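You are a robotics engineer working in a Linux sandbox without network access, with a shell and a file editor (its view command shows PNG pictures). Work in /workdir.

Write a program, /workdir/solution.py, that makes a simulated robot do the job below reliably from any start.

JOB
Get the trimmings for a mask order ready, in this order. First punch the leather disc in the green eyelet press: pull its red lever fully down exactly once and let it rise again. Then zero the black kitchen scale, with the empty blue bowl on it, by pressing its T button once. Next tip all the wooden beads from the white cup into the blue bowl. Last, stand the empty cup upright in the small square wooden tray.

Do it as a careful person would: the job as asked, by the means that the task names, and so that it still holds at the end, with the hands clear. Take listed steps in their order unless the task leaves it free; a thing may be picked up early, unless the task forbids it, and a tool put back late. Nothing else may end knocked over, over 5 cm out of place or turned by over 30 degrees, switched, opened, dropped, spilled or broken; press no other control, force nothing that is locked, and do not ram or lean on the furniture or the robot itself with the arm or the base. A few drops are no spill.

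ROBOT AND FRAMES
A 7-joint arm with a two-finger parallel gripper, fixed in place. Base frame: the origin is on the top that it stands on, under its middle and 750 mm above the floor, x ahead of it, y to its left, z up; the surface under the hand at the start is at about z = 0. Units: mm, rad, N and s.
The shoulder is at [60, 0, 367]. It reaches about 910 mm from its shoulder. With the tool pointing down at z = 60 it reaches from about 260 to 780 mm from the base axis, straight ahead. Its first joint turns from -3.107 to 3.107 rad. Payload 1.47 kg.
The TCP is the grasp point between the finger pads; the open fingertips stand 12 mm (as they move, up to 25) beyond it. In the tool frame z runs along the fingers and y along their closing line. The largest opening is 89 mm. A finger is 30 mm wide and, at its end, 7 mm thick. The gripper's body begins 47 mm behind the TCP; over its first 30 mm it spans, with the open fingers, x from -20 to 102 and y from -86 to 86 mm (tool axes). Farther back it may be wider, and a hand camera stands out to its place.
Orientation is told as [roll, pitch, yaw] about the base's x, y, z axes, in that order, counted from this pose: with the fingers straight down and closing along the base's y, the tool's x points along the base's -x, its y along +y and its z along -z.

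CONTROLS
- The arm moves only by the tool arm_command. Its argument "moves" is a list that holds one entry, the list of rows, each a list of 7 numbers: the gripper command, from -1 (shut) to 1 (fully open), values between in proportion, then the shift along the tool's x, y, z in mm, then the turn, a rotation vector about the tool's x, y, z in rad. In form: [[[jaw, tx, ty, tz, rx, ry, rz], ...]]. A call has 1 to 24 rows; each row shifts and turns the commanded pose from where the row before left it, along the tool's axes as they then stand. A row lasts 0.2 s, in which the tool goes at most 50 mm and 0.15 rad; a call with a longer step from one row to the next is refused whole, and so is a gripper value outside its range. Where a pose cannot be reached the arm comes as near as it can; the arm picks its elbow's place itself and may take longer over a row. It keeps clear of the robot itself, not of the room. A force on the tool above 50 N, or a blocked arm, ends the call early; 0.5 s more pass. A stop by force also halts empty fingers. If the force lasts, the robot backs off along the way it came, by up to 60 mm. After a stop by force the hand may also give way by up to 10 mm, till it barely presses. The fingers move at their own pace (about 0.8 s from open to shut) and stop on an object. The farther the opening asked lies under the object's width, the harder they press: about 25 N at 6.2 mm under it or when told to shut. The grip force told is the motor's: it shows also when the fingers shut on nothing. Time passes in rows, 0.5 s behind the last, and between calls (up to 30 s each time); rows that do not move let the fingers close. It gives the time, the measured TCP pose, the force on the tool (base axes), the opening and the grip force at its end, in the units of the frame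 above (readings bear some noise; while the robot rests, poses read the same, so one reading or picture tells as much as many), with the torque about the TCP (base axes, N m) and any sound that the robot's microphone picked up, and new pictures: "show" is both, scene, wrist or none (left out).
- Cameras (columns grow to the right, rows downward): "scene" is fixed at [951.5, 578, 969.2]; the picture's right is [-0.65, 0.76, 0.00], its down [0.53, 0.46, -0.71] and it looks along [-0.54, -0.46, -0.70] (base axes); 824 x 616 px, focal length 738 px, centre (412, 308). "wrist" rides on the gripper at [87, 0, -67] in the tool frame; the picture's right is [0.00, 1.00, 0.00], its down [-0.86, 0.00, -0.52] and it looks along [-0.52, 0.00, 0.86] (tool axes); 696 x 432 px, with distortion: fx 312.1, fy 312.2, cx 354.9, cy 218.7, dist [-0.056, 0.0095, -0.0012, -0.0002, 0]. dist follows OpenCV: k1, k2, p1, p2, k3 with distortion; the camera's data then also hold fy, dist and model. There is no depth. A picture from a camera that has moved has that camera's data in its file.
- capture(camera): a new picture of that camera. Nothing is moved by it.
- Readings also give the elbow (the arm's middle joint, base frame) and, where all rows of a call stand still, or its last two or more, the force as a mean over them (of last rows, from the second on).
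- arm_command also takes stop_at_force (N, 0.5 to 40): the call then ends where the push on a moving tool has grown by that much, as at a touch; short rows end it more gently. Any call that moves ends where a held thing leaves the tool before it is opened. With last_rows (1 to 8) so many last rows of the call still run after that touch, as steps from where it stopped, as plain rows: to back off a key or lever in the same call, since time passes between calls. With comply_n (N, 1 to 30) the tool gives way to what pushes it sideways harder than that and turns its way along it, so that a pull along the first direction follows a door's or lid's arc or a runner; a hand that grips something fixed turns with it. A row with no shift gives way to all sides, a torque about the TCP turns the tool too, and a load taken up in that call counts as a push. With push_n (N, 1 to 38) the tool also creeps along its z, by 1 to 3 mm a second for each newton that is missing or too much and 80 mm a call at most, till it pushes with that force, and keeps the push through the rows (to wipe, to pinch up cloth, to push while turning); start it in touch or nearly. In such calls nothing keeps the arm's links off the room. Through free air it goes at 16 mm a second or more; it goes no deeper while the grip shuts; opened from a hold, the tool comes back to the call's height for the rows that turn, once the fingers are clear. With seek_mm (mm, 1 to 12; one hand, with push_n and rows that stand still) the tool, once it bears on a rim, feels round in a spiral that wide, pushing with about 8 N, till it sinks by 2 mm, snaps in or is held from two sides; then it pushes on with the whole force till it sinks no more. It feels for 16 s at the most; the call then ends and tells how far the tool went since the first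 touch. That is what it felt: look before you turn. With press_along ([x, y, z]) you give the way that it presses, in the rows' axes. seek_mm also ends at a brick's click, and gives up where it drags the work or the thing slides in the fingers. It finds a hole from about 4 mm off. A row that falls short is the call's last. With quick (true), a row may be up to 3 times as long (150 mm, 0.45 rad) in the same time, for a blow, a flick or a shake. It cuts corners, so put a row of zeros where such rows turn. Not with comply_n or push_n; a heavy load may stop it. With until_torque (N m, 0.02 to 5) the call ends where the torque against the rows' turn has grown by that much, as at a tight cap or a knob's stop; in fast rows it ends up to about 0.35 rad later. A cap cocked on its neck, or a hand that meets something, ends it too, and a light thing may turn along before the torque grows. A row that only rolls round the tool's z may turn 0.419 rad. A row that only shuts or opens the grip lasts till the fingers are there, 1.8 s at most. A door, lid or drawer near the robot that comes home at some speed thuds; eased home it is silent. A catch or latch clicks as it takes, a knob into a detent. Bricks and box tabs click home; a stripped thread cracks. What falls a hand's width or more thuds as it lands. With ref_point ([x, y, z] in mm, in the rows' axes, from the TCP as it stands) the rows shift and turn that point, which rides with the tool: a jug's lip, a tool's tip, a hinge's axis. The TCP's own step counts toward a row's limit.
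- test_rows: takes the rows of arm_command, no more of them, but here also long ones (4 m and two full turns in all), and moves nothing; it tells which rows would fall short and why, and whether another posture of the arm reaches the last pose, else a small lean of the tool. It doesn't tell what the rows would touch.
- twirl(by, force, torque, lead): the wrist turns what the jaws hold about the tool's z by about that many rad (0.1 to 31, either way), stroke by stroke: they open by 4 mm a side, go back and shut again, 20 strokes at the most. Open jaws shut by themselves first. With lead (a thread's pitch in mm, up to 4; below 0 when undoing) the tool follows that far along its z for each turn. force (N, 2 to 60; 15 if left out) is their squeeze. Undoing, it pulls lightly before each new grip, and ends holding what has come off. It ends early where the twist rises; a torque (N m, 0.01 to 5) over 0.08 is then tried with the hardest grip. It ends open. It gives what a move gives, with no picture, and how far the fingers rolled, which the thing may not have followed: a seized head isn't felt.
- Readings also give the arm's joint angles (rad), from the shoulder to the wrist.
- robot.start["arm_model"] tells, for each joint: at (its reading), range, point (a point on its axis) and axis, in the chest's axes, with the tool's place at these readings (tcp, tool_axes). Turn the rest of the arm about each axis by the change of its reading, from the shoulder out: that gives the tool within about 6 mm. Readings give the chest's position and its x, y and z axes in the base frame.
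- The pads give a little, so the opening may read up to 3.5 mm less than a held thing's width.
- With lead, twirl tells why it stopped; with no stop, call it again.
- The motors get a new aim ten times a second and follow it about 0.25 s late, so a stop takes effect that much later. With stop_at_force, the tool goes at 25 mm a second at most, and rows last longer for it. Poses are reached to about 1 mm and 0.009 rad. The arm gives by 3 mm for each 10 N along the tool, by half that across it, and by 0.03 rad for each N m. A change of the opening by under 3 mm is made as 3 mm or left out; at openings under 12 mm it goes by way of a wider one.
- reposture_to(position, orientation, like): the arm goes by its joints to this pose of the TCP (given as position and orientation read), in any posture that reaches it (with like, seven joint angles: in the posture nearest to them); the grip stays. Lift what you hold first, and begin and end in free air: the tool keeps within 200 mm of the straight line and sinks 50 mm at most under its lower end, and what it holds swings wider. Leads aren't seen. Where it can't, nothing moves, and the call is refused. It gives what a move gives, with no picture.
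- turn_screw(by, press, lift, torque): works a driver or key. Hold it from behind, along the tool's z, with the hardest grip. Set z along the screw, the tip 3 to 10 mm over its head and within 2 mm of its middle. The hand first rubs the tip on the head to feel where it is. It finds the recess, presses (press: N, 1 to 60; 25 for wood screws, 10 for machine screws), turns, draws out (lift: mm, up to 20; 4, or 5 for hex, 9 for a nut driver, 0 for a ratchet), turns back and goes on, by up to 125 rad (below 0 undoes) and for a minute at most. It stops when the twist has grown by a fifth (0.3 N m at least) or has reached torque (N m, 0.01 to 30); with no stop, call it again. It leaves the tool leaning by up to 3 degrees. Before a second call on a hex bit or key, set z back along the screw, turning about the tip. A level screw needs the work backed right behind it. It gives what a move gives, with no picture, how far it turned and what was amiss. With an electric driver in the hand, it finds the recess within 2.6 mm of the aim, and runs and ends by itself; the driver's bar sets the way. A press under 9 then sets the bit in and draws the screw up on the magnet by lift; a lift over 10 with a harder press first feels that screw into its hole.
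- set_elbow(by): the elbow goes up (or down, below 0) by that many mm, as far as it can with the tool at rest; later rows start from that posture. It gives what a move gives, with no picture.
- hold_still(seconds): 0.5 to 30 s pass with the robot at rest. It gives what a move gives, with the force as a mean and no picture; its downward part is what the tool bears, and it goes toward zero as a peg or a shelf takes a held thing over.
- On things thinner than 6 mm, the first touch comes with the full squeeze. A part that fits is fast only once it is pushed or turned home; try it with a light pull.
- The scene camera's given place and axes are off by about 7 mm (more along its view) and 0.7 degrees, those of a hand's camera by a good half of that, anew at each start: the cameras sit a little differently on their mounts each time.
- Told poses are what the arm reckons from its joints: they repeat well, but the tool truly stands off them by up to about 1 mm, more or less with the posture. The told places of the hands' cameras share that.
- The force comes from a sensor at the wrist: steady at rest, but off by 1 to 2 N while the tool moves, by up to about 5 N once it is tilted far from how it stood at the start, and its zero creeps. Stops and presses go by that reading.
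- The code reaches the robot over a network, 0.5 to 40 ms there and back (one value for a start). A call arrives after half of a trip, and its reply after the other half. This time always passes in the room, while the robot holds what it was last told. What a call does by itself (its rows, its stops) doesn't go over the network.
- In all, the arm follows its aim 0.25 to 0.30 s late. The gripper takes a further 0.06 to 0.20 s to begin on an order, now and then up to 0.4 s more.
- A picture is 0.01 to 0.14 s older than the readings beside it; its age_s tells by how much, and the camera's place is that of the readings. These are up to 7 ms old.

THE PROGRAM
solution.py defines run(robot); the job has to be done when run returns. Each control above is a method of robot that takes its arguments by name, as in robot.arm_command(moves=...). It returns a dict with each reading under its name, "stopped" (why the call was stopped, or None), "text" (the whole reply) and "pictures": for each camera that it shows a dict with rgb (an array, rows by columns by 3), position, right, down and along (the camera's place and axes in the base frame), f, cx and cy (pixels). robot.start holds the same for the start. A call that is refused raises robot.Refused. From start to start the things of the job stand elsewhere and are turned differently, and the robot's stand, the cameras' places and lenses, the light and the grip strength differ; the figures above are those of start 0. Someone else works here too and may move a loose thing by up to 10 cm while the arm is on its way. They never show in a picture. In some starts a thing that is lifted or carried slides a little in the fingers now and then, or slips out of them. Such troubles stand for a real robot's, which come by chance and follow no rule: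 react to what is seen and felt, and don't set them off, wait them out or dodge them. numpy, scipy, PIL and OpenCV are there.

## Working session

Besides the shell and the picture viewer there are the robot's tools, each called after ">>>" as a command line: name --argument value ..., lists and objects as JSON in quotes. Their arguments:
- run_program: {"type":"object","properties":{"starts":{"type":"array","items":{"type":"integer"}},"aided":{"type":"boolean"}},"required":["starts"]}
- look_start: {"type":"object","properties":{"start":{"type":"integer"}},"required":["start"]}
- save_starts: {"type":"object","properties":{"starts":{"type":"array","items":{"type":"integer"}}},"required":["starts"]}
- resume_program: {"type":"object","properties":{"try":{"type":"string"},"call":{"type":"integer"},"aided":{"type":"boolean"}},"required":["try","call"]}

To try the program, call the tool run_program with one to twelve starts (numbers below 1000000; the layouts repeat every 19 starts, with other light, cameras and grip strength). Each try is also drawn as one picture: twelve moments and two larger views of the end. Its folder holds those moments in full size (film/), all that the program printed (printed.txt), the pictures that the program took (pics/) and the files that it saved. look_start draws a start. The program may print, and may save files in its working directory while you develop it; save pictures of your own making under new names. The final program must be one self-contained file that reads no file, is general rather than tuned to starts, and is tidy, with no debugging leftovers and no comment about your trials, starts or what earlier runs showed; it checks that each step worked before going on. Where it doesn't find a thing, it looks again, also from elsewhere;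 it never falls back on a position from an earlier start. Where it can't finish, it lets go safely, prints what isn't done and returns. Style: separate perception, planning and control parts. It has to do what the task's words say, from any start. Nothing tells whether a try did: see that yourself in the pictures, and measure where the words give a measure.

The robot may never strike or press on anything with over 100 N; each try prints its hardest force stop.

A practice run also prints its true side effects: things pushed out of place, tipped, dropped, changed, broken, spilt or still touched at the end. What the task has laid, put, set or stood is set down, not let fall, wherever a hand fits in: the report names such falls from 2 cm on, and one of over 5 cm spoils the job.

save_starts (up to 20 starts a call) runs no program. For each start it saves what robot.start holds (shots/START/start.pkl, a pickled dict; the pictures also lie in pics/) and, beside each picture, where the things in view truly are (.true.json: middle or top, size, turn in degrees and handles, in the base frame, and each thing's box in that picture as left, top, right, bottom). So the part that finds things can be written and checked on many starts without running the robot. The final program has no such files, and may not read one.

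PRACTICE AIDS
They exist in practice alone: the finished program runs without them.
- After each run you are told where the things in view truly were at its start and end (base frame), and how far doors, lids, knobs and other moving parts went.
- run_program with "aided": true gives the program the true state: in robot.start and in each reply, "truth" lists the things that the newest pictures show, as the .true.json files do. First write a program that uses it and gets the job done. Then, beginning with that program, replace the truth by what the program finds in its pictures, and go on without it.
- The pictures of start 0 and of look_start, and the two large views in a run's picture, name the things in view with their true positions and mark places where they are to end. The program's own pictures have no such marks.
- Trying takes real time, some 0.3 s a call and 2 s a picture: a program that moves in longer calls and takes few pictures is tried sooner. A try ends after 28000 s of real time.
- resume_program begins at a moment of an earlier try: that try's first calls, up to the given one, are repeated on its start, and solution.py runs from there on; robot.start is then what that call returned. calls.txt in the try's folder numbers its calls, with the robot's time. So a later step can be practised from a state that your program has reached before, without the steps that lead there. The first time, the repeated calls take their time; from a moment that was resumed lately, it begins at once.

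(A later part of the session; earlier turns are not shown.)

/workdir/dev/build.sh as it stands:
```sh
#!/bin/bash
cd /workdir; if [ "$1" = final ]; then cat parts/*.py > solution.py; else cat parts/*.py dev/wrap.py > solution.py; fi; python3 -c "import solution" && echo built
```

```bash
cd /workdir && cat parts/4_control.py | head -420
```

```text
# ======================================================================================
# Control
# ======================================================================================

MOST_ROWS = 24
# Paces: the longest shift and turn of a row.
BRISK, GENTLE, CAREFUL, SLOW = (40, 0.12), (20, 0.08), (10, 3 * DEG), (4, 1.5 * DEG)


class Arm:
    """Moves the tool through poses, works the fingers and takes pictures."""

    def __init__(self, robot):
        self.robot, self.reading = robot, robot.start
        self.aim, self.opening = self.pose, FULL_OPENING
        self.mount = np.zeros(6)

    @property
    def pose(self):
        axes = Rotation.from_euler("xyz", self.reading["orientation"]).as_matrix() @ TOOL_AT_ZERO
        return np.array(self.reading["position"], float), axes

    @property
    def joints(self):
        return np.array(self.reading["joint angles"], float)

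    @property
    def width(self):
        return self.reading["width"]

    @property
    def lift(self):
        """The upward force on the tool."""
        return self.reading["ft_force"][2]

    def row(self, shift=(0, 0, 0), turn=(0, 0, 0)):
        return [float(value) for value in (2 * self.opening / FULL_OPENING - 1, *shift, *turn)]

    def move(self, poses, pace, **options):
        """Go straight from pose to pose; gives why that ended early, or None."""
        positions, axes = subdivide([self.aim] + poses, *pace)
        rows = [self.row(axes[k].T @ (positions[k + 1] - positions[k]), turn_between(axes[k], axes[k + 1]))
                for k in range(len(axes) - 1)]
        for first in range(0, len(rows), MOST_ROWS):
            last = min(first + MOST_ROWS, len(rows))
            self.reading = self.robot.arm_command(moves=[rows[first:last]], **options)
            self.aim = positions[last], axes[last]
            position, tool = self.pose
            off, askew = np.linalg.norm([position - self.aim[0], turn_between(tool, self.aim[1])], axis=1)
            if self.reading["stopped"] or off > 10 or askew > 0.07:
                self.aim = self.pose
                return self.reading["stopped"] or "the arm fell short"
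        return None

    def go(self, poses, pace=BRISK):
        stopped = self.move(poses, pace)
        if stopped:
            raise Setback(stopped)

    def touch(self, poses, step, force):
        """Creep through the poses till the tool bears on something; tells whether it did."""
        return self.move(poses, (step, 0.02), stop_at_force=force) is not None

    def grip(self, opening):
        self.opening = opening
        self.reading = self.robot.arm_command(moves=[[self.row()]])

    def wait(self, seconds):
        self.reading = self.robot.hold_still(seconds=seconds)

    def reposture(self, pose, posture):
        orientation = Rotation.from_matrix(pose[1] @ TOOL_AT_ZERO).as_euler("xyz")
        try:
            self.reading = self.robot.reposture_to(position=pose[0].tolist(), orientation=orientation.tolist(),
                                                   like=posture.tolist())
        except self.robot.Refused as refusal:
            raise Setback(str(refusal)) from refusal
        self.aim = self.pose
        if self.reading["stopped"]:
            raise Setback(self.reading["stopped"])

    def view(self, reply):
        view = View(reply["pictures"]["wrist"], self.pose, self.width)
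        view.correct(self.mount)
        return view

    def look(self):
        return self.view(self.robot.capture(camera="wrist"))


# ======================================================================================
# The job
# ======================================================================================

# The azimuth and radius of each look: the first round, and another from elsewhere.
SURVEYS = [[(0.65, 560), (0.05, 600), (-0.55, 560), (-0.5, 330), (0.2, 330), (0.9, 330)],
           [(1.1, 480), (0.35, 620), (-0.25, 470), (-0.95, 480)]]
THINGS = PRESS, BOWL, DISPLAY, CUP, TRAY
TRIES = 5


def best(plans, what):
    if not plans:
        raise Setback(f"no clear way {what}")
    return plans[0]


class Job:
    """The steps of the job, and what is known about the table and the cup."""

    def __init__(self, robot):
        self.arm, self.model = Arm(robot), ArmModel(robot.start)
        self.places, self.clutter, self.overview = {}, np.zeros((0, 3)), []
        self.hold, self.regrips = None, 0

    @property
    def cup(self):
        """The kind under which the cup's place is known."""
        return LYING_CUP if LYING_CUP in self.places else CUP

    # ---- Getting about ----

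    def obstacles(self, *but):
        things = [thing_points(kind, place) for kind, place in self.places.items()
                  if kind not in but and not (kind is self.cup and self.hold)]
        return np.vstack([robot_points(), self.clutter] + things)

    def planner(self, *but):
        return Planner(self.model, self.obstacles(*but), hand_balls(self.arm.width, self.hold))

    def from_here(self, routes, *but):
        return self.planner(*but).from_here(self.arm.joints, self.arm.pose, routes)

    def rise(self):
        if self.arm.pose[0][2] < GATE_HEIGHT - 20:
            routes = rise_routes(self.arm.pose)
            self.arm.go((self.from_here(routes) or routes)[0].poses)

    def take_posture(self, posture):
        self.rise()
        for station in self.planner().stations(self.arm.joints, posture):
            position, axes, _, _ = self.model.chain(station[None])
            self.arm.reposture((position[0], axes[0]), station)

    def enter(self, plan):
        """Take the plan's posture high up, and come down to its first pose."""
        self.take_posture(plan.posture)
        self.arm.go(plan.poses[:1])

    # ---- Looking ----

    def look(self):
        """A view with the held cup left out; also measures how that sits in the hand."""
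        view = self.arm.look()
        if self.hold is None:
            return view
        if not self.has_cup():
            raise Setback("the cup slipped out")
        self.hold = measure_hold(view, self.hold) or self.hold
        return view.without(held_points(CUP_BODY, self.hold, view.tool), 10)

    def look_around(self, looks):
        """A view from each place; with the cup in the hand, not from those close to the arm's base."""
        views = []
        for azimuth, radius in looks:
            if self.hold is None or radius > 400:
                self.take_posture(self.planner().easiest(survey_pose(azimuth, radius)))
                views.append(self.look())
        return views

    def past_bowl(self, view):
        return view.without(placed(BOWL_BODY, self.places[BOWL]), 4)

    def note(self, kind, place):
        if kind in (CUP, LYING_CUP):
            self.places.pop(self.cup, None)
        self.places[kind] = facing_away(place, self.places[BOWL]) if kind is DISPLAY else place

    def find(self, views, kinds):
        """Search the views for things; gives those that they don't show."""
        missing = []
        for kind in kinds:
            if kind is CUP:
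                kind, place = find_cup(views)
            elif kind is not DISPLAY:
                place = search(views, kind)
            elif BOWL not in missing:
                place = search([self.past_bowl(view) for view in views], kind, around(self.places[BOWL], 170), 1.5)
            else:
                place = None
            if place is None:
                missing.append(kind)
            else:
                self.note(kind, place)
        return missing

    def seek(self, *kinds):
        """Look for things from high up, and from elsewhere if need be."""
        for looks in SURVEYS:
            kinds = self.find(self.look_around(looks), kinds)
            if not kinds:
                return
        raise Setback("found no " + " and no ".join(kind.name for kind in kinds))

    def recheck(self, views, kind):
        """Bring a thing's place up to date; gives how far that changed, or infinity if it isn't seen."""
        before = self.places[kind]
        place = relocate(views, kind, before)
        if place is None:
            return math.inf
        self.note(kind, place)
        return apart(place, before)

    def take_stock(self, views, kinds):
        """Find things, and map whatever else stands on the table."""
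        missing = self.find(views, kinds)
        if missing:
            self.seek(*missing)
        known = [body for kind, place in self.places.items() for body in thing_bodies(kind, place)]
        self.clutter = clutter_points(views, known)

    def survey(self):
        self.overview = [self.arm.view(self.arm.robot.start)] + self.look_around(SURVEYS[0])
        self.arm.mount = fit_mount(self.overview, self.arm.mount, (16, 5))
        self.take_stock(self.overview, THINGS)

    # ---- The press ----

    def approach_lever(self):
        """Come before the lever's end, and make sure that it is there."""
        for _ in range(TRIES):
            press = self.places[PRESS]
            obstacles = np.vstack([self.obstacles(PRESS), press_points(press, with_lever=False)])
            planner = Planner(self.model, obstacles, hand_balls(FORK_WIDE))
            self.enter(best(planner.from_gate(lever_routes(press)), "to the lever"))
            view = self.look()
            if lever_is_up([view], press):
                self.recheck(self.overview + [view], PRESS)
                return self.places[PRESS]
            self.overview = []
            self.seek(PRESS)
        raise Setback("the lever was not seen from close by")

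    def bottom_lever(self, press):
        """Push on, degree by degree, till the lever bears on its stop."""
        free = self.arm.lift
        for angle in LEVER_DOWN + np.arange(-1, 10) * DEG:
            self.arm.go([fork_pose(press, angle)], GENTLE)
            if self.arm.lift > free + 10 and fork_angle(press, self.arm.pose[0]) > LEVER_DOWN:
                return
            if self.arm.lift > free + 25:
                break
        raise Setback("the lever's stop was not felt where it is due")

    def pull_lever(self):
        arm, press = self.arm, self.approach_lever()
        arm.opening = FORK_WIDE
        arm.go([fork_pose(press, LEVER_UP, 60), fork_pose(press, LEVER_UP)], GENTLE)
        try:
            arm.grip(FORK_NARROW)
            arm.go(fork_arc(press, LEVER_UP, LEVER_DOWN - 3 * DEG), GENTLE)
            self.bottom_lever(press)
        finally:
            arm.go(fork_arc(press, fork_angle(press, arm.aim[0]), LEVER_UP), GENTLE)
            arm.grip(FORK_WIDE)
            arm.go([fork_pose(press, LEVER_UP, 100)], GENTLE)
            arm.grip(FULL_OPENING)
        if not lever_is_up([self.look()], press) and not lever_is_up(self.look_around(SURVEYS[0]), press):
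            raise Setback("the lever is not seen to be up again")

    # ---- The scale ----

    def shift_bowl(self):
        """Take the bowl by its wall and set it back from the button, if it stays where it is seen."""
        arm, display = self.arm, self.places[DISPLAY]
        arm.grip(PINCH_OPENING)
        plan = best(self.planner(BOWL).from_gate(shift_routes(self.places[BOWL], display)), "to the bowl")
        self.enter(plan)
        if self.recheck([self.look()], BOWL) > 12:
            return
        look, over, pinch, there, clear = shift_poses(self.places[BOWL], display, *plan.choice)
        arm.go([over], GENTLE)
        if arm.touch([pinch], 4, 5):
            arm.go([over], GENTLE)
            return
        arm.grip(0)
        arm.go([shifted(pinch, UP * 3), shifted(there, UP * 3), there], SLOW)
        arm.grip(PINCH_OPENING)
        arm.go([clear, look], GENTLE)
        self.recheck([self.look()], BOWL)

    def sight_button(self, azimuth):
        """Come closer look by look; gives the button's place, or None if something has changed."""
        for height in (190, 90):
            self.arm.go([display_look(self.places[DISPLAY], azimuth, height)])
            view = self.look()
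            if 12 < self.recheck([view], BOWL) < math.inf:
                return None
            view = self.past_bowl(view)
            button = find_button(view, self.places[DISPLAY])
            moved = self.recheck([view], DISPLAY) if button is None else 0
            if moved == math.inf:
                self.arm.grip(FULL_OPENING)
                self.seek(BOWL, DISPLAY)
            if moved > 12:
                return None
        return placed(BUTTON, self.places[DISPLAY]) if button is None else button

    def button_is_clear(self, button, azimuth):
        """A last look, from just before the button, at whether the bowl leaves room for the fingers."""
        self.arm.go([hover_pose(button, azimuth)], GENTLE)
        bowl = search([self.look()], HALF_HIDDEN_BOWL, around(button, 110), 2.5)
        if bowl is None or apart(bowl, button) > BUTTON_ROOM - 4:
            return True
        self.note(BOWL, bowl)
        return False

    def approach_button(self):
        """Come close to the button, with the bowl out of the way; gives the button and the hand's azimuth."""
        for _ in range(TRIES):
            if apart(self.places[BOWL], placed(BUTTON, self.places[DISPLAY])) < BUTTON_ROOM:
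                self.shift_bowl()
                continue
            self.arm.grip(0)
            plan = best(self.planner().from_gate(button_routes(self.places[DISPLAY])), "to the T button")
            self.enter(plan)
            button = self.sight_button(plan.choice)
            if button is not None and self.button_is_clear(button, plan.choice):
                return button, plan.choice
        raise Setback("the T button was not seen from close by")

    def press_button(self, button, azimuth):
        """Tells whether the fingertip was stopped at the button's height."""
        arm = self.arm
        arm.go([fingertip_pose(button + UP * height, azimuth) for height in (60, 7)], GENTLE)
        for _ in range(2):
            touched = arm.touch([fingertip_pose(button - UP * 12, azimuth)], 0.9, 6)
            height = (arm.pose[0] + arm.pose[1] @ SHUT_FINGERTIP - button)[2]
            if not touched or height < 2:
                break
        arm.go([fingertip_pose(button + UP * 60, azimuth), display_look(self.places[DISPLAY], azimuth, 90)], GENTLE)
        return touched and height < 2

    def shows_zero(self, azimuth):
        """Whether the display reads zero; None if it can't be read from here or from beside it."""
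        for _ in range(2):
            self.arm.wait(3)
            view = self.look()
            self.recheck([view], BOWL)
            view = self.past_bowl(view)
            sighting = examine([view], DISPLAY, self.places[DISPLAY])
            zero = reads_zero(view, sighting.place) if sighting.support > 0.6 else None
            peeks = self.from_here(peek_routes(self.places[DISPLAY], azimuth)) if zero is None else []
            if not peeks:
                return zero
            self.arm.go(peeks[0].poses)
        return None

    def zero_scale(self):
        for _ in range(2):
            button, azimuth = self.approach_button()
            if not lies_within(self.places[BOWL], self.places[DISPLAY], SCALE_PAN):
                raise Setback("the bowl is not on the scale")
            felt = self.press_button(button, azimuth)
            zero = self.shows_zero(azimuth)
            if zero or (zero is None and felt):
                return
        raise Setback("the scale does not read zero")

    # ---- The cup ----

    def has_cup(self):
        if self.arm.width < 2 * CUP_FOOT_RADIUS - 6:
            self.hold = None
        return self.hold is not None

    def close_on_cup(self, grip):
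        """From over the cup, go down round it look by look, and grip it if it stays where it is."""
        arm = self.arm
        for height, allowed in ((HOVER, 8), (45, 5)):
            moved = self.recheck([self.look()], self.cup)
            if moved > allowed:
                return moved
            pose, hold = grip_pose(self.cup, self.places[self.cup], grip)
            arm.go([shifted(pose, UP * height), shifted(pose, UP * 45)], GENTLE)
        if not arm.touch([pose], 5, 8):
            seen = measure_hold(arm.look(), hold)
            if seen is not None and np.linalg.norm(seen.rim - hold.rim) < 8:
                arm.grip(0)
                self.hold = seen
        if not self.has_cup():
            arm.grip(GRIP_OPENING)
            arm.go([shifted(pose, UP * HOVER)], GENTLE)
            return self.recheck([self.look()], self.cup)
        return 0

    def take_cup(self, onward):
        """Grip the cup so that one of the routes from onward(hold, pose) can follow."""
        for _ in range(TRIES):
            plan = plan_grip(self.model, self.obstacles(self.cup), self.cup, self.places[self.cup], onward)
            self.rise()
            self.arm.grip(GRIP_OPENING)
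            self.enter(plan)
            moved = self.close_on_cup(plan.choice)
            if self.has_cup():
                return
            if moved == math.inf:
                self.seek(CUP)
        raise Setback("the cup could not be taken")

    def carry_to(self, spot, short):
        """Bring the upright cup to over a spot, or so far short of it; gives the hand's azimuth."""
        plans = self.from_here(stand_routes(self.hold, spot, self.arm.pose, short), TRAY)
        if plans:
            self.arm.go(plans[0].poses[:-2], GENTLE)
        elif not beads_in_cup(self.look().whole(), self.hold):
            plans = self.planner(TRAY).from_gate(stand_routes(self.hold, spot, None, short))
            self.enter(best(plans, "to stand the cup"))
```

```bash
cd /workdir && sed -n 420,580p parts/4_control.py; cat dev/wrap.py; cat dev/res.py
```

```text
            self.enter(best(plans, "to stand the cup"))
        return best(plans, "to stand the cup").choice

    def set_down(self, spot, azimuth):
        """Lower the cup and let go, if it comes to stand at the height that is due; tells whether it did."""
        arm = self.arm
        for height in (HOVER, 36):
            arm.go([cup_pose(self.hold, spot + UP * height, azimuth)], GENTLE)
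            self.look()
        arm.touch([cup_pose(self.hold, landing(self.hold, spot) + UP * 8, azimuth)], 3, 4)
        for _ in range(3):
            touched = arm.touch([cup_pose(self.hold, spot - UP * 12, azimuth)], 1.2, 3)
            self.look()
            rim = cup_place(self.hold, arm.pose)[0]
            if touched and rim[2] < landing(self.hold, spot)[2] + 4.5:
                arm.grip(GRIP_OPENING)
                self.hold = None
                self.note(CUP, at_height(rim, 0))
                break
        arm.go([shifted(arm.pose, UP * HOVER)], GENTLE)
        return self.hold is None

    def let_go(self):
        """Stand a held cup back where it was taken, and draw the hand up."""
        if self.has_cup():
            spot = at_height(self.places[self.cup], CUP_HEIGHT)
            if not self.set_down(spot, self.carry_to(spot, 0)):
                raise Setback("the cup could not be put back")
        self.arm.grip(FULL_OPENING)
        self.rise()

    def with_cup(self, step):
        """Do a step with the cup; after a setback, free the hand, look afresh and begin it again."""
        for _ in range(TRIES - 1):
            try:
                return step()
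            except Setback as setback:
                print(f"Trying again: {setback}.")
                self.let_go()
                self.take_stock(self.look_around(SURVEYS[0] + SURVEYS[1]), (BOWL, CUP, TRAY))
        return step()

    # ---- The beads ----

    def tip(self, azimuths, last, pace):
        first = cup_tip(self.hold, self.arm.aim)
        self.arm.go(pour_arc(self.hold, self.places[BOWL], azimuths, first, last), pace)
        return self.look()

    def check_grip(self):
        """Have the cup taken afresh, twice at most, if it has slid far down in the fingers."""
        self.look()
        if slide(self.hold) > 12 and self.regrips < 2:
            self.regrips += 1
            raise Setback("the cup slid in the fingers")

    def aim_at_bowl(self, azimuths):
        """Tip the cup as far as no bead leaves, unless the bowl has gone; gives how far that was off."""
        bowl = self.places[BOWL]
        self.arm.go([pour_pose(self.hold, bowl, azimuths, 0)], GENTLE)
        for tip, pace in ((45 * DEG, GENTLE), (62 * DEG, CAREFUL)):
            moved = self.recheck([self.tip(azimuths, tip, pace)], BOWL)
            if moved > 15:
                self.arm.go(pour_arc(self.hold, bowl, azimuths, tip, 0), GENTLE)
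                break
        return moved

    def approach_bowl(self):
        """Bring the cup over the bowl, tipped but not yet pouring; gives the pour's azimuths."""
        for _ in range(TRIES):
            plan = best(self.from_here(pour_routes(self.hold, self.arm.pose, self.places[BOWL])), "to pour")
            for poses in (plan.poses[:1], plan.poses[1:3]):
                self.arm.go(poses, GENTLE)
                self.check_grip()
            moved = self.aim_at_bowl(plan.choice)
            if moved <= 15:
                return plan.choice
            if moved == math.inf:
                break
        raise Setback("the bowl is not where it was")

    def empty_cup(self, azimuths):
        """Tip the cup over, and again further while beads are seen in it; tells whether it is empty."""
        self.tip(azimuths, 100 * DEG, SLOW)
        for last in (FULL_TIP, UTMOST_TIP, UTMOST_TIP):
            self.tip(azimuths, last, SLOW)
            self.arm.wait(1)
            if not beads_in_cup(self.tip(azimuths, 45 * DEG, GENTLE).whole(), self.hold):
                return True
            self.tip(azimuths, 80 * DEG, GENTLE)
        return False

    def pour(self):
        if self.cup is LYING_CUP:
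            print("The cup has fallen over: beads may be spilt.")
        self.take_cup(lambda hold, pose: pour_routes(hold, pose, self.places[BOWL]))
        azimuths, hold = self.approach_bowl(), self.hold
        try:
            return self.empty_cup(azimuths)
        finally:
            self.arm.go(pour_arc(hold, self.places[BOWL], azimuths, cup_tip(hold, self.arm.aim), 0), GENTLE)

    def tip_beads(self):
        if not self.with_cup(self.pour):
            print("Not sure that all beads are out: something still shows in the cup.")

    # ---- The tray ----

    def cup_in_tray(self):
        return not self.has_cup() and self.cup is CUP and lies_within(self.places[CUP], self.places[TRAY], TRAY_MIDDLE)

    def review_tray(self):
        """Draw back from the cup, and see where it and the tray are now."""
        self.arm.go([shifted(self.arm.pose, UP * 70)], GENTLE)
        view = self.look()
        if self.recheck([view], CUP) == math.inf:
            self.seek(CUP, TRAY)
        elif self.recheck([view.without(placed(CUP_BODY, self.places[CUP]) + UP * TRAY_FLOOR, 4)], TRAY) == math.inf:
            self.seek(TRAY)

    def stand(self):
        for _ in range(TRIES):
            if self.cup_in_tray():
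                return
            if not self.has_cup():
                self.take_cup(lambda hold, pose: rise_routes(pose))
            azimuth = self.carry_to(tray_spot(self.places[TRAY]), 170)
            moved = self.recheck([self.look()], TRAY)
            if moved == math.inf:
                self.seek(TRAY)
            elif moved < 12 and self.set_down(tray_spot(self.places[TRAY]), azimuth):
                self.review_tray()
        raise Setback("the cup does not stand in the tray")

    def stand_cup(self):
        self.with_cup(self.stand)


def run(robot):
    job = Job(robot)
    steps = [("find the things", job.survey), ("punch the leather disc", job.pull_lever),
             ("zero the scale", job.zero_scale), ("tip the beads into the bowl", job.tip_beads),
             ("stand the cup in the tray", job.stand_cup)]
    try:
        while steps:
            steps[0][1]()
            steps.pop(0)
    except (Setback, robot.Refused) as setback:
        print(f"Stopped: {setback}. Not done: {'; '.join(name for name, _ in steps)}.")
    try:
        job.let_go()
    except (Setback, robot.Refused) as setback:
        print(f"The hand is not drawn clear: {setback}.")


# ---- development wrapper (not part of the final program) ----
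import pickle as _pk, sys as _sys, traceback as _tb, time as _tm
_LOG=[];_EV=[];_run=run
np.set_printoptions(precision=2,suppress=True,linewidth=170)
def _say(*a):_EV.append(' '.join(str(x) for x in a))
def _who():
    f=_sys._getframe(2);n=[]
    while f and f.f_code.co_name not in('run','_run'):
        if f.f_code.co_name[0]!='_':n.append(f.f_code.co_name)
        f=f.f_back
    return '<'.join(n)
_view=Arm.view
def _v(self,reply):
    v=_view(self,reply);_LOG.append(dict(pic=reply['pictures']['wrist'],tool=self.pose,width=self.width,mount=self.mount,truth=reply.get('truth'),who=_who(),t=self.reading['time_s'],hold=tuple(_J[0].hold) if _J[0].hold else None,places={k.name:p for k,p in _J[0].places.items()}))
    _say('  view',len(_LOG)-1,_LOG[-1]['who']);return v
Arm.view=_v
_move=Arm.move
def _m(self,poses,pace,**o):
    r=_move(self,poses,pace,**o);_say('  move',_who(),'t',self.reading['time_s'],'p',self.pose[0],'q',self.joints,'F',self.reading['ft_force'],'w',self.width,o or '',('STOP '+r) if r else '',self.reading.get('sound') or '');return r
Arm.move=_m
_rp=Arm.reposture
def _rp2(self,pose,q):
    t=self.reading['time_s']
    try:_rp(self,pose,q)
    finally:_say('  repost','dt',round(self.reading['time_s']-t,1),'p',self.pose[0],'q',self.joints,'dq',round(np.abs(self.joints-q).max(),2))
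Arm.reposture=_rp2
_rz=reads_zero
def reads_zero(*a):
    r=_rz(*a);_say('  reads_zero',r);return r
_bc=beads_in_cup
def beads_in_cup(*a):
    r=_bc(*a);_say('  beads',r);return r
_fb=find_button
def find_button(*a):
    r=_fb(*a);_say('  button',r);return r
_lu=lever_is_up
def lever_is_up(*a):
    r=_lu(*a);_say('  lever_up',r);return r
_note=Job.note
def _n(self,kind,place):
    _note(self,kind,place);_say('  note',kind.name,self.places[kind])
Job.note=_n
_mh=measure_hold
def measure_hold(view,hold):
    h=_mh(view,hold);_say('  hold',None if h is None else (lean(0,h.tilt)@h.rim,round(h.tilt/DEG,1)));return h
_rk=Planner.ranked
def _r(plans):
    o=_rk(plans)
    if 'plan_grip' not in _who():_say('  plan',_who(),len(o),'of',len(plans),(round(o[0].cost,2),np.array(o[0].choice or 0 if np.ndim(o[0].choice)==0 else o[0].choice)/DEG,o[0].posture,o[0].end) if o else None)
    return o
Planner.ranked=staticmethod(_r)
_pg=plan_grip
def plan_grip(*a):
    t=_tm.process_time();p=_pg(*a);_say('  grip plan',None if p is None else (round(p.cost,2),np.array(p.choice)/DEG,p.posture,p.end),round(_tm.process_time()-t,1));return p
_J=[];_ji=Job.__init__
def _i(self,robot):_ji(self,robot);_J.append(self)
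Job.__init__=_i
_si=Setback.__init__
def _s(self,*a):_si(self,*a);_say('SETBACK',*a)
Setback.__init__=_s
def run(robot):
    try:_run(robot)
    except Exception:_say(_tb.format_exc());print(_tb.format_exc()[-600:])
    _pk.dump(dict(views=_LOG,clutter=_J[0].clutter),open('log.pkl','wb'));open('events.txt','w').write('\n'.join(_EV)+'\n')
"""res.py run viewindex  : prints a _run preamble restoring the state at that view"""
import sys,pickle,numpy as np
e=pickle.load(open(f'/workdir/runs/{sys.argv[1]}/log.pkl','rb'));v=e['views'][int(sys.argv[2])]
N={'press':'PRESS','bowl':'BOWL','cup':'CUP','tray':'TRAY',"scale's display":'DISPLAY'}
print('def _setup(robot):\n    job=Job(robot);job.arm.mount=np.array(%s)'%np.round(v['mount'],3).tolist())
print('    job.places={%s}'%','.join(f'{N[k]}:np.array({np.round(p,4).tolist()})' for k,p in v['places'].items()))
print('    job.arm.opening=%s'%(0 if v['hold'] or v['width']<5 else round(v['width'])))
if v['hold']:print('    job.hold=Hold(np.array(%s),%s)'%(np.round(v['hold'][0],2).tolist(),v['hold'][1]))
print('    return job')
```

```bash
cd /workdir && cat parts/1_see.py parts/2_see.py
```

```text
# ======================================================================================
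# Perception
# ======================================================================================

WORK_AREA = ((100.0, 1020.0), (-600.0, 600.0))
OUTLINE_SAMPLES = 60

# A part is a convex body, the mix of red, green and blue in which it stands out, the share
# of its outline that has to be in view, and the convex bodies that may hide it.
Part = namedtuple("Part", "vertices mix needed screens", defaults=[0.6, ()])
Sighting = namedtuple("Sighting", "place support")


@dataclass(eq=False)
class Kind:
    """What a thing looks like."""
    name: str
    top: np.ndarray     # its top outline
    period: float       # the turn after which that repeats; 0 if it is round
    parts: list
    tint: tuple         # the range of (mix - grey) / grey for the colour of its first part
    leeway: float = 8   # how far its height may seem off
    guesses: int = 1    # at how many evenly spread turns the top outline looks much the same


GREY, WHITE = (1 / 3, 1 / 3, 1 / 3), (0, 0, 1)
RED, TEAL, BLUE, WOOD = (2, -2, 0), (-1, 2, 0), (-1, 0, 2), (2, 0, -1)
PLATE_TOP, TRAY_TOP = slab(162, 95, 13.5, 5, middle=-14.5), slab(TRAY_SIDE, TRAY_SIDE, TRAY_RIM, 11)
DISPLAY_TOP = slab(25, 61, SCALE_HEIGHT + 0.5, 0.5)
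HANDLE = Part(on_lever(np.vstack([ring(HANDLE_RADIUS, z, 16) for z in HANDLE_SPAN])), RED)
CUP_BODY = np.vstack([ring(CUP_RADIUS, CUP_HEIGHT), ring(CUP_FOOT_RADIUS, 0)])
BOWL_BODY = np.vstack([ring(BOWL_RADIUS, BOWL_RIM), ring(48, 42), ring(24, SCALE_HEIGHT)])

PLATE = Part(np.vstack([PLATE_TOP, PLATE_TOP * [1, 1, 0.2]]), TEAL, 0.5,
             [block(*solid) for solid in PRESS_FRAME] + [on_lever(block(*LEVER_BAR))])

PRESS = Kind("press", PLATE_TOP, 2 * math.pi, [PLATE, HANDLE], (0, 9), leeway=15, guesses=2)
BOWL = Kind("bowl", ring(BOWL_RADIUS, BOWL_RIM), 0, [Part(BOWL_BODY, BLUE)], (0.03, 9))
HALF_HIDDEN_BOWL = Kind("bowl", BOWL.top, 0, [Part(BOWL_BODY, BLUE, 0.4)], BOWL.tint)
CUP = Kind("cup", ring(CUP_RADIUS, CUP_HEIGHT), 0, [Part(CUP_BODY, WHITE)], (-1, 1))
LYING_CUP = Kind("cup", slab(CUP_HEIGHT, CUP_RADIUS + CUP_FOOT_RADIUS, LYING_HEIGHT, 3), math.pi / 2,
                 [Part(on_its_side(CUP_BODY), WHITE)], CUP.tint, guesses=4)
TRAY = Kind("tray", TRAY_TOP, math.pi / 2,
            [Part(np.vstack([TRAY_TOP, slab(97, 97, 0, 9)]), WOOD)], (0.12, 9))
DISPLAY = Kind("scale's display", DISPLAY_TOP, math.pi, [Part(DISPLAY_TOP, GREY, 0.55)], (-1, 1))


def hand_bodies(opening):
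    """Convex bodies, in the tool frame, of what the hand's camera sees of the hand."""
    bodies = [block((-25, 25), (-55, 55), (-60, -47))]
    inner, tip = opening / 2, 25 - 13 * (opening / FULL_OPENING) ** 2
    for side in (1, -1):
        knuckle = block((-15, 15), (inner, inner + 20), (tip - 55, tip - 40))
        bodies.append(block((-16, 16), (inner, inner + 11), (tip - 45, tip)) * [1, side, 1])
        bodies.append(np.vstack([knuckle, block((-12, 12), (25, 50 + 0.8 * inner), (-65, -58))]) * [1, side, 1])
    return bodies


class View:
    """One picture of the hand's camera, with the pose that the tool had."""

    def __init__(self, picture, tool, opening):
        self.rgb = np.asarray(picture["rgb"], np.float32)
        self.tool, self.opening = tool, opening
        left, _, right = np.linalg.svd(np.array([picture[k] for k in ("right", "down", "along")], float))
        self.told = np.array(picture["position"], float), left @ right
        self.origin, self.axes = self.told
        self.focal = np.array([picture["f"], picture.get("fy", picture["f"])], float)
        self.centre = np.array([picture["cx"], picture["cy"]], float)
        self.distortion = np.array(picture.get("dist", np.zeros(5)), float)
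        self.channels = {}
        self.clear = np.ones(self.rgb.shape[:2], np.uint8)
        for body in hand_bodies(opening):
            self.clear &= 1 - self.cover(body @ tool[1].T + tool[0], 11)

    def correct(self, mount):
        """Apply the mount's error: a shift in mm and a turn in mrad, in the camera's axes."""
        self.origin = self.told[0] + mount[:3] @ self.told[1]
        self.axes = turned(mount[3:] * 1e-3) @ self.told[1]

    def project(self, points):
        local = (np.asarray(points, float) - self.origin) @ self.axes.T
        depth = np.maximum(local[..., 2], 1e-3)
        x, y = np.clip(local[..., 0] / depth, -2, 2), np.clip(local[..., 1] / depth, -2, 2)
        k1, k2, p1, p2, k3 = self.distortion
        r2 = x * x + y * y
        gain = 1 + r2 * (k1 + r2 * (k2 + r2 * k3))
        bent = [x * gain + 2 * p1 * x * y + p2 * (r2 + 2 * x * x), y * gain + p1 * (r2 + 2 * y * y) + 2 * p2 * x * y]
        return np.stack(bent, -1) * self.focal + self.centre

    def on_level(self, pixels, z):
        """Where the rays through the pixels meet the height z."""
        bent = ((pixels - self.centre) / self.focal).reshape(-1, 1, 2)
        flat = cv2.undistortPoints(bent, np.eye(3), self.distortion).reshape(-1, 2)
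        rays = np.column_stack([flat, np.ones(len(flat))]) @ self.axes
        return self.origin + rays * ((z - self.origin[2]) / rays[:, 2:])

    def cover(self, body, margin):
        """Mask of the pixels that a convex body covers."""
        mask = np.zeros(self.clear.shape, np.uint8)
        hull = cv2.convexHull(np.round(self.project(body)).astype(np.int32))
        cv2.fillConvexPoly(mask, hull, 1)
        cv2.polylines(mask, [hull], True, 1, 2 * margin + 1)
        return mask

    def without(self, body, margin):
        """This view with what a body covers left out."""
        view = copy.copy(self)
        view.clear = self.clear & (1 - self.cover(body, margin))
        return view

    def whole(self):
        """This view with nothing left out, for what lies before the fingers."""
        view = copy.copy(self)
        view.clear = np.ones_like(self.clear)
        return view

    def channel(self, mix):
        if mix not in self.channels:
            mixed = np.maximum(self.rgb @ np.array(mix, np.float32), 0)
            self.channels[mix] = cv2.GaussianBlur(mixed, (0, 0), 0.6)
        return self.channels[mix]

    @staticmethod
    def sample(image, pixels, how=cv2.INTER_LINEAR):
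        grid = np.atleast_2d(pixels[..., 0]).astype(np.float32), np.atleast_2d(pixels[..., 1]).astype(np.float32)
        return cv2.remap(image, *grid, how).reshape(pixels.shape[:-1] + image.shape[2:])

    def shows(self, pixels):
        inside = np.all((pixels > 2) & (pixels < np.array(self.clear.shape[::-1]) - 3), -1)
        return inside & (self.sample(self.clear, pixels, cv2.INTER_NEAREST) > 0)

    def from_above(self, mix, grid):
        """The picture laid on a grid of points, and where it shows them."""
        pixels = self.project(grid)
        return self.sample(self.channel(mix), pixels), self.shows(pixels)


def level_grid(area, z, step):
    xs, ys = np.meshgrid(np.arange(*area[0], step), np.arange(*area[1], step))
    return np.stack([xs, ys, np.full(xs.shape, float(z))], -1)


def around(point, radius):
    return (point[0] - radius, point[0] + radius), (point[1] - radius, point[1] + radius)


def band_pass(image, coarse):
    return cv2.GaussianBlur(image, (0, 0), 1) - cv2.GaussianBlur(image, (0, 0), coarse)


def contrast(inside, outside):
    return (inside - outside) / (inside + outside + 20)


# ---- The camera's mount, from the table's pattern as several views show it ----

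def table_pattern(view, grid):
    """Band-passed top view of the table, and where nothing else is in it."""
    light, shown = view.from_above(GREY, grid)
    pattern = band_pass(np.log(light + 8), 7)
    steep = np.linalg.norm(grid[..., :2] - view.origin[:2], axis=-1) < 1.3 * view.origin[2]
    return pattern, shown & steep & (np.abs(pattern) < 0.45)


def pattern_shifts(first, second, reach, half=18):
    """Rows of (column, row, column shift, row shift) for patches found in both patterns."""
    usable = cv2.erode((first[1] & second[1]).astype(np.uint8), np.ones((2 * half + 1,) * 2, np.uint8))
    wide, found = half + reach, []
    for row, col in product(*(range(wide, size - wide, 20) for size in usable.shape)):
        if not usable[row, col]:
            continue
        match = cv2.matchTemplate(second[0][row - wide:row + wide + 1, col - wide:col + wide + 1],
                                  first[0][row - half:row + half + 1, col - half:col + half + 1],
                                  cv2.TM_CCOEFF_NORMED)
        _, peak, _, (x, y) = cv2.minMaxLoc(match)
        if peak < 0.7 or not (0 < x < 2 * reach and 0 < y < 2 * reach):
            continue
        before, after = match[[y, y - 1], [x - 1, x]], match[[y, y + 1], [x + 1, x]]
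        sharpness = 2 * peak - before - after
        if sharpness.min() > 0.01:
            found.append([col, row, *(np.array([x, y]) - reach + (after - before) / (2 * sharpness))])
    return np.array(found).reshape(-1, 4)


def fit_mount(views, mount, reaches):
    """The mount error with which the views agree best on the table."""
    step = 1.5
    grid = level_grid(WORK_AREA, 0, step)
    for reach in reaches:
        for view in views:
            view.correct(mount)
        patterns, pairs = [table_pattern(view, grid) for view in views], []
        for i, j in product(range(len(views)), repeat=2):
            shifts = pattern_shifts(patterns[i], patterns[j], reach) if i < j else ()
            if len(shifts):
                here = grid[shifts[:, 1].astype(int), shifts[:, 0].astype(int)]
                there = here + np.pad(shifts[:, 2:] * step, ((0, 0), (0, 1)))
                pairs.append((views[i], views[i].project(here), views[j], views[j].project(there)))

        def misfit(error):
            for view in views:
                view.correct(error)
            gaps = [(a.on_level(u, 0) - b.on_level(v, 0))[:, :2].ravel() for a, u, b, v in pairs]
            return np.concatenate(gaps + [error / [3, 3, 3, 5, 5, 5]])

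        for scale in (3.0, 0.8):
            mount = least_squares(misfit, mount, loss="cauchy", f_scale=scale).x
    for view in views:
        view.correct(mount)
    return mount


# ---- Finding things by their outlines ----

def along_outline(corners, count):
    """Even samples of a convex polygon: the corners beside each, its share between them, its normal."""
    edges = np.roll(corners, -1, 0) - corners
    lengths = np.linalg.norm(edges, axis=1) + 1e-9
    ends = np.cumsum(lengths)
    way = (np.arange(count) + 0.5) / count * ends[-1]
    k = np.searchsorted(ends, way)
    normals = edges[k][:, ::-1] * [1, -1] / lengths[k, None]
    normals *= np.sign(np.sum(normals * (corners[k] - corners.mean(0)), 1))[:, None]
    return k, (k + 1) % len(corners), (1 - (ends[k] - way) / lengths[k])[:, None], normals


def outline_votes(view, kind, area, step, keep):
    """The places at which most of the kind's top outline is brighter inside than outside."""
    grid = level_grid(area, kind.top[0, 2], step)
    light, shown = view.from_above(kind.parts[0].mix, grid)
    a, b, share, normals = along_outline(kind.top[:, :2], 32)
    points = kind.top[a, :2] * (1 - share) + kind.top[b, :2] * share
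    pad = math.ceil(np.linalg.norm(points, axis=1).max() / step) + 4
    padded = np.pad(np.where(shown, light, np.nan), pad, constant_values=np.nan)
    rows, cols = light.shape
    best, best_yaw = np.zeros(light.shape), np.zeros(light.shape)
    for yaw in np.arange(0, kind.period or 1e-3, 6 * DEG):
        axes = turned(UP * yaw)[:2, :2]
        votes = np.zeros(light.shape, np.float32)
        for point, normal in zip(points @ axes.T / step + pad, normals @ axes.T):
            (x0, y0), (x1, y1) = np.round([point - 1.4 * normal, point + 1.6 * normal]).astype(int)
            edge = contrast(padded[y0:y0 + rows, x0:x0 + cols], padded[y1:y1 + rows, x1:x1 + cols])
            votes += np.where(np.isnan(edge), 0.06, np.clip(edge, 0, 0.3))
        best_yaw[votes > best] = yaw
        best = np.maximum(best, votes)
    places = []
    for _ in range(keep):
        row, col = np.unravel_index(best.argmax(), best.shape)
        if best[row, col] < 0.3 * 0.3 * len(points):
            break
        places.append(np.array([*grid[row, col, :2], best_yaw[row, col]]))
        cv2.circle(best, (int(col), int(row)), int(20 / step), 0, -1)
    return places


def seek_edges(view, part, to_base, reach):
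    """Silhouette points of a part that the view shows, with the edges found within reach of them."""
    pixels = view.project(to_base(part.vertices))
    hull = cv2.convexHull(pixels.astype(np.float32), returnPoints=False)[:, 0]
    a, b, share, normals = along_outline(pixels[hull], OUTLINE_SAMPLES)
    points = part.vertices[hull[a]] * (1 - share) + part.vertices[hull[b]] * share
    expected = view.project(to_base(points))
    offsets = np.arange(-reach - 1.5, reach + 1.6, 0.25)
    lines = expected[:, None] + offsets[:, None] * normals[:, None]
    shown = view.shows(lines[:, [0, len(offsets) // 2, -1]]).all(1)
    for body in part.screens:
        shown &= view.sample(view.cover(to_base(body), 3), expected, cv2.INTER_NEAREST) == 0
    light = view.sample(view.channel(part.mix), lines)
    inside, outside, offsets = light[:, :-12], light[:, 12:], offsets[6:-6]
    pick = ((inside - outside) / np.sqrt(inside + outside + 20) * (1 - 0.3 * (offsets / reach) ** 2)).argmax(1)
    strong = contrast(inside, outside)[np.arange(len(pick)), pick] > 0.08
    good = shown & strong & (np.abs(offsets[pick]) < reach)
    return points[good], (expected + offsets[pick, None] * normals)[good], normals[good], shown.sum()


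def fit_parts(views, parts, mover, values, stiffness=0.01, reaches=(9, 5, 3)):
    """Fit the values from which mover(points, values) puts the parts into the base frame.

    The stiffness holds them to those given. Also gives, for each part, the share of its
    outline that edges bear out.
    """
    start = np.array(values, float)
    for reach in reaches:
        found = [(k, view, *seek_edges(view, part, lambda p: mover(p, values), reach))
                 for view, (k, part) in product(views, enumerate(parts))]

        def gaps(trial):
            return [np.sum((view.project(mover(points, trial)) - edges) * normals, 1)
                    for _, view, points, edges, normals, _ in found]

        values = least_squares(lambda trial: np.concatenate(gaps(trial) + [(trial - start) * stiffness]),
                               values, loss="cauchy", x_scale="jac", max_nfev=12).x
    borne, shown = np.zeros(len(parts)), np.zeros(len(parts))
    for (k, view, *_, count), gap in zip(found, gaps(values)):
        size = np.ptp(view.project(mover(parts[k].vertices, values)), axis=0).min()
        borne[k] += np.sum(np.abs(gap) < 1.2 + 0.006 * size)
        shown[k] += count
    return values, borne / np.maximum(shown, [part.needed * OUTLINE_SAMPLES for part in parts])


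def tint(views, kind, place):
    """How much the colour just inside the kind's top outline leans toward its mix."""
    middle = kind.top.mean(0)
    points = placed(np.vstack([middle + (kind.top - middle) * share for share in (0.7, 0.85)]), place)
    values = []
    for view in views:
        pixels = view.project(points)
        colours = view.sample(view.rgb, pixels)[view.shows(pixels)]
        values += list(colours @ kind.parts[0].mix / (colours.mean(1) + 1) - 1)
    return np.percentile(values, 65) if values else -9


def examine(views, kind, place):
    """Fit a kind of thing near a place; the support is 0 if it has the wrong height or colour."""
    values, support = fit_parts(views, kind.parts, lambda points, v: placed(points, v) + UP * v[3],
                                np.r_[place, 0], stiffness=np.array([0.01, 0.01, 0.01, 0.4]))
    place = values[:3]
    fitting = abs(values[3]) < kind.leeway and kind.tint[0] < tint(views, kind, place) < kind.tint[1]
    return Sighting(place, support.min() * fitting)


def search(views, kind, area=WORK_AREA, step=3.0, least=0.6):
    """The place (x, y, yaw) of the best match for a kind of thing, or None."""
    tried, best = [], Sighting(None, least)
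    for view in views:
        for place in outline_votes(view, kind, area, step, keep=4):
            for turn in np.arange(kind.guesses) * 2 * math.pi / kind.guesses:
                middle = kind.top.mean(0)
                guess = np.array([*(placed(middle, place) - placed(middle, [0, 0, place[2] + turn]))[:2],
                                  place[2] + turn])
                if any(apart(guess, other) < 5 and abs(wrapped(guess[2] - other[2])) < 0.1 for other in tried):
                    continue
                tried.append(guess)
                best = max(best, examine(views, kind, guess), key=lambda sighting: sighting.support)
    return best.place




def relocate(views, kind, place):
    """Where a thing is now that was at the given place; None if the views don't show it."""
    sighting = examine(views, kind, place)
    if sighting.support > 0.8:
        return sighting.place
    found = search(views, kind, around(place, 190), 1.5 if kind is DISPLAY else 2.5, max(0.6, sighting.support))
    return sighting.place if found is None and sighting.support > 0.6 else found


def find_cup(views):
    """Whether the cup stands or lies, as its kind, and its place or None."""
    place = search(views, CUP)
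    support = 0 if place is None else examine(views, CUP, place).support
    lying = search(views, LYING_CUP, least=max(support, 0.75)) if support < 0.85 else None
    return (CUP, place) if lying is None else (LYING_CUP, lying)


# ---- Closer looks: the lever, the display and the cup in the hand ----

def lever_is_up(views, press):
    shift, support = fit_parts(views, [HANDLE], lambda points, by: placed(points, press + [*by, 0]), np.zeros(2))
    return support[0] > 0.5 and np.linalg.norm(shift) < 10


def facing_away(display, bowl):
    """The display's place with its x axis pointing away from the bowl."""
    flipped = (display[:2] - bowl[:2]) @ heading(display[2])[:2] < 0
    return display + [0, 0, math.pi * flipped]


def lies_within(point, place, area):
    """Whether a point lies in an area that is told in the frame of a thing at the given place."""
    local = placed(at_height(point - place, 0), [0, 0, -place[2]])
    return all(low < value < high for value, (low, high) in zip(local, area))


def find_button(view, display):
    """The middle of the letter T, if it shows about where the display's place puts it."""
    grid = placed(level_grid(around(BUTTON, 26), BUTTON[2], 0.5), display)
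    light, shown = view.from_above(GREY, grid)
    letter = np.zeros((27, 27), np.float32)
    letter[5:22, 4:8] = letter[11:16, 4:23] = 1
    match = cv2.matchTemplate(band_pass(light, 4), band_pass(letter, 4), cv2.TM_CCOEFF_NORMED)
    _, peak, _, (col, row) = cv2.minMaxLoc(match)
    return grid[row + 13, col + 13] if peak > 0.56 and shown[row + 13, col + 13] else None


def reads_zero(view, display):
    """Whether the text is as short as "0 g"; None if it can't be made out."""
    step = 0.5
    light, shown = view.from_above(GREY, placed(level_grid(((-8, 5), (-27, 27)), SCALE_HEIGHT, step), display))
    paper = cv2.morphologyEx(light, cv2.MORPH_CLOSE, np.ones((25, 1), np.uint8))
    darkness = ((paper - light) / (paper + 15)).max(1)
    if not shown.all() or darkness.max() < 0.15:
        return None
    inked = np.flatnonzero(darkness > 0.3 * darkness.max())
    span, middle = (inked[-1] - inked[0]) * step, (inked[-1] + inked[0]) / 2 * step - 27
    return bool(span < 36) if span > 24 and abs(middle) < 3.5 else None


def held_points(points, hold, tool):
    """Points of the held cup in the base frame."""
    return ((points - UP * CUP_HEIGHT) @ lean(0, hold.tilt) + hold.rim) @ tool[1].T + tool[0]


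def measure_hold(view, hold):
    """How the cup sits between the fingers, also if it has slid; None if its rim isn't seen there."""
    def mover(points, rim):
        return held_points(points, Hold(rim, hold.tilt), view.tool)

    axis, upward = UP @ lean(0, hold.tilt), UP @ view.tool[1]
    found, least = None, 0.5
    for distance, way in [(0, axis), *product((10, 20, 30, 40, -10), (axis, upward, (axis + upward) / 2))]:
        rim, (support,) = fit_parts([view.whole()], CUP.parts, mover, hold.rim - distance * way, reaches=(16, 9, 5, 3))
        if support > least:
            found, least = Hold(rim, hold.tilt), support + 0.05
        if support > 0.78:
            break
    return found


def beads_in_cup(view, hold):
    """Whether anything of a bead's size, coloured or dark, shows inside the held cup."""
    inside = view.cover(held_points(ring(CUP_RADIUS - 7, CUP_HEIGHT), hold, view.tool), 0)
    rgb, grey = cv2.GaussianBlur(view.rgb, (0, 0), 1.5), cv2.GaussianBlur(view.channel(GREY), (0, 0), 1.5)
    warmth = (rgb[..., 0] - rgb[..., 2]) / (rgb[..., 0] + 25)
    dark = grey + 8 < 0.52 * (cv2.morphologyEx(grey, cv2.MORPH_CLOSE, disc(35)) + 8)
    spots = ((warmth > 0.39) | dark) * inside * view.clear
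    return bool(cv2.morphologyEx(spots, cv2.MORPH_OPEN, disc(9)).any())


# ---- Whatever else stands on the table ----

def disc(size):
    return cv2.getStructuringElement(cv2.MORPH_ELLIPSE, (size, size))


def thing_bodies(kind, place):
    """Convex bodies that make up a thing."""
    if kind is PRESS:
        bodies = [block(*PRESS_PLATE)] + PLATE.screens
    else:
        bodies = [block(*SCALE_BODY) if kind is DISPLAY else kind.parts[0].vertices]
    return [placed(body, place) for body in bodies]


def edge_agreement(views, known, grid, levels):
    """For each level over each point of the grid, how well the views agree on some edge there."""
    edges, agreement = [], []
    for view in views:
        light = np.log(view.channel(GREY) + 20)
        unknown = np.max([view.cover(body, 8) for body in known], 0) == 0
        edges.append(np.where(unknown, band_pass(light, 4), np.nan))
    for z in levels:
        laid = []
        for view, image in zip(views, edges):
            pixels = view.project(grid + UP * z)
            steep = np.linalg.norm(grid[..., :2] - view.origin[:2], axis=-1) < 1.1 * view.origin[2]
            laid.append(np.where(view.shows(pixels) & steep, view.sample(image, pixels), np.nan))
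        count, total, power = np.sum(~np.isnan(laid), 0), np.nansum(laid, 0), np.nansum(np.square(laid), 0)
        shared = (total ** 2 - power) / np.maximum(count - 1, 1) * (count >= 3)
        agreement.append(cv2.blur(shared, (7, 7)) / (cv2.blur(power, (7, 7)) + 0.01))
    return np.array(agreement, np.float32)


def clutter_heights(views, known, grid, step):
    """Over each point of the grid, the height of what stands there; 0 where the views see through to the table."""
    levels = np.arange(0, 91, 6)
    agreement = edge_agreement(views, known, grid, levels)
    table, most, heights = agreement[:2].max(0), agreement.max(0), levels[agreement.argmax(0)]
    raised = most > np.maximum(table + 0.15, 0.4)
    for view in views:
        behind = view.origin + (grid - view.origin) * (view.origin[2] / (view.origin[2] - heights))[..., None]
        raised &= view.sample(table, (behind - grid[0, 0])[..., :2] / step) < most + 0.1
    return heights * cv2.morphologyEx(raised.astype(np.uint8), cv2.MORPH_OPEN, disc(3))


def clutter_points(views, known):
    """Points that fill what stands on the table besides the known bodies; tall things get a margin."""
    step = 3
    grid = level_grid(WORK_AREA, 0, step)
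    heights, points = clutter_heights(views, known, grid, step), []
    for z in range(12, 91, 6):
        filled = cv2.dilate((heights >= z).astype(np.uint8), disc(7 if z >= 60 else 1))
        points.append(grid[::2, ::2][filled[::2, ::2] > 0] + UP * (z + 4))
    return np.vstack(points)
```

```bash
cd /workdir && dev/build.sh && cat dev/sum.py && python3 -c "
for s in range(500,540): print(s, s%19, end=' | ')"
```

```text
built
import sys,glob,re,os
for d in sorted(glob.glob(f'/workdir/runs/{sys.argv[1]}_start*'),key=lambda d:int(d.split('start')[1])):
    s=int(d.split('start')[1])
    if not os.path.exists(d+'/events.txt'):print(s,'no events');continue
    L=open(d+'/events.txt').read().replace('np.float64','').split('\n');g=lambda k:[l.strip() for l in L if k in l]
    H=[re.findall(r'-?\d+\.\d*',l)[:3] for l in g('  hold (')];H=[[float(x) for x in h] for h in H]
    grips=[re.findall(r'-?\d+\.\d*',l)[:3] for l in g('grip plan')]
    pl=[re.search(r'plan (\S+).*?\(\(?(-?[\d.]+)',l) for l in g('  plan ') if 'None' not in l[-6:]]
    print(s,f'L{s%19}','views',len(g('  view')),'grip',*['/'.join(x) for x in grips],'maxcost',max([float(m[2]) for m in pl if m]or[0]),'zero',*[l.split()[-1] for l in g('reads_zero')],'T',*['-' if 'None' in l else '+' for l in g('  button')],'beads',*[l.split()[-1][0] for l in g('  beads')],'nohold',len(g('hold None')),'last',H and H[-1],*g('SETBACK'),*g('Traceback'),*[l[-40:] for l in g('  move') if 'STOP' in l and 'stop_at' not in l])
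500 6 | 501 7 | 502 8 | 503 9 | 504 10 | 505 11 | 506 12 | 507 13 | 508 14 | 509 15 | 510 16 | 511 17 | 512 18 | 513 0 | 514 1 | 515 2 | 516 3 | 517 4 | 518 5 | 519 6 | 520 7 | 521 8 | 522 9 | 523 10 | 524 11 | 525 12 | 526 13 | 527 14 | 528 15 | 529 16 | 530 17 | 531 18 | 532 0 | 533 1 | 534 2 | 535 3 | 536 4 | 537 5 | 538 6 | 539 7 | 
```

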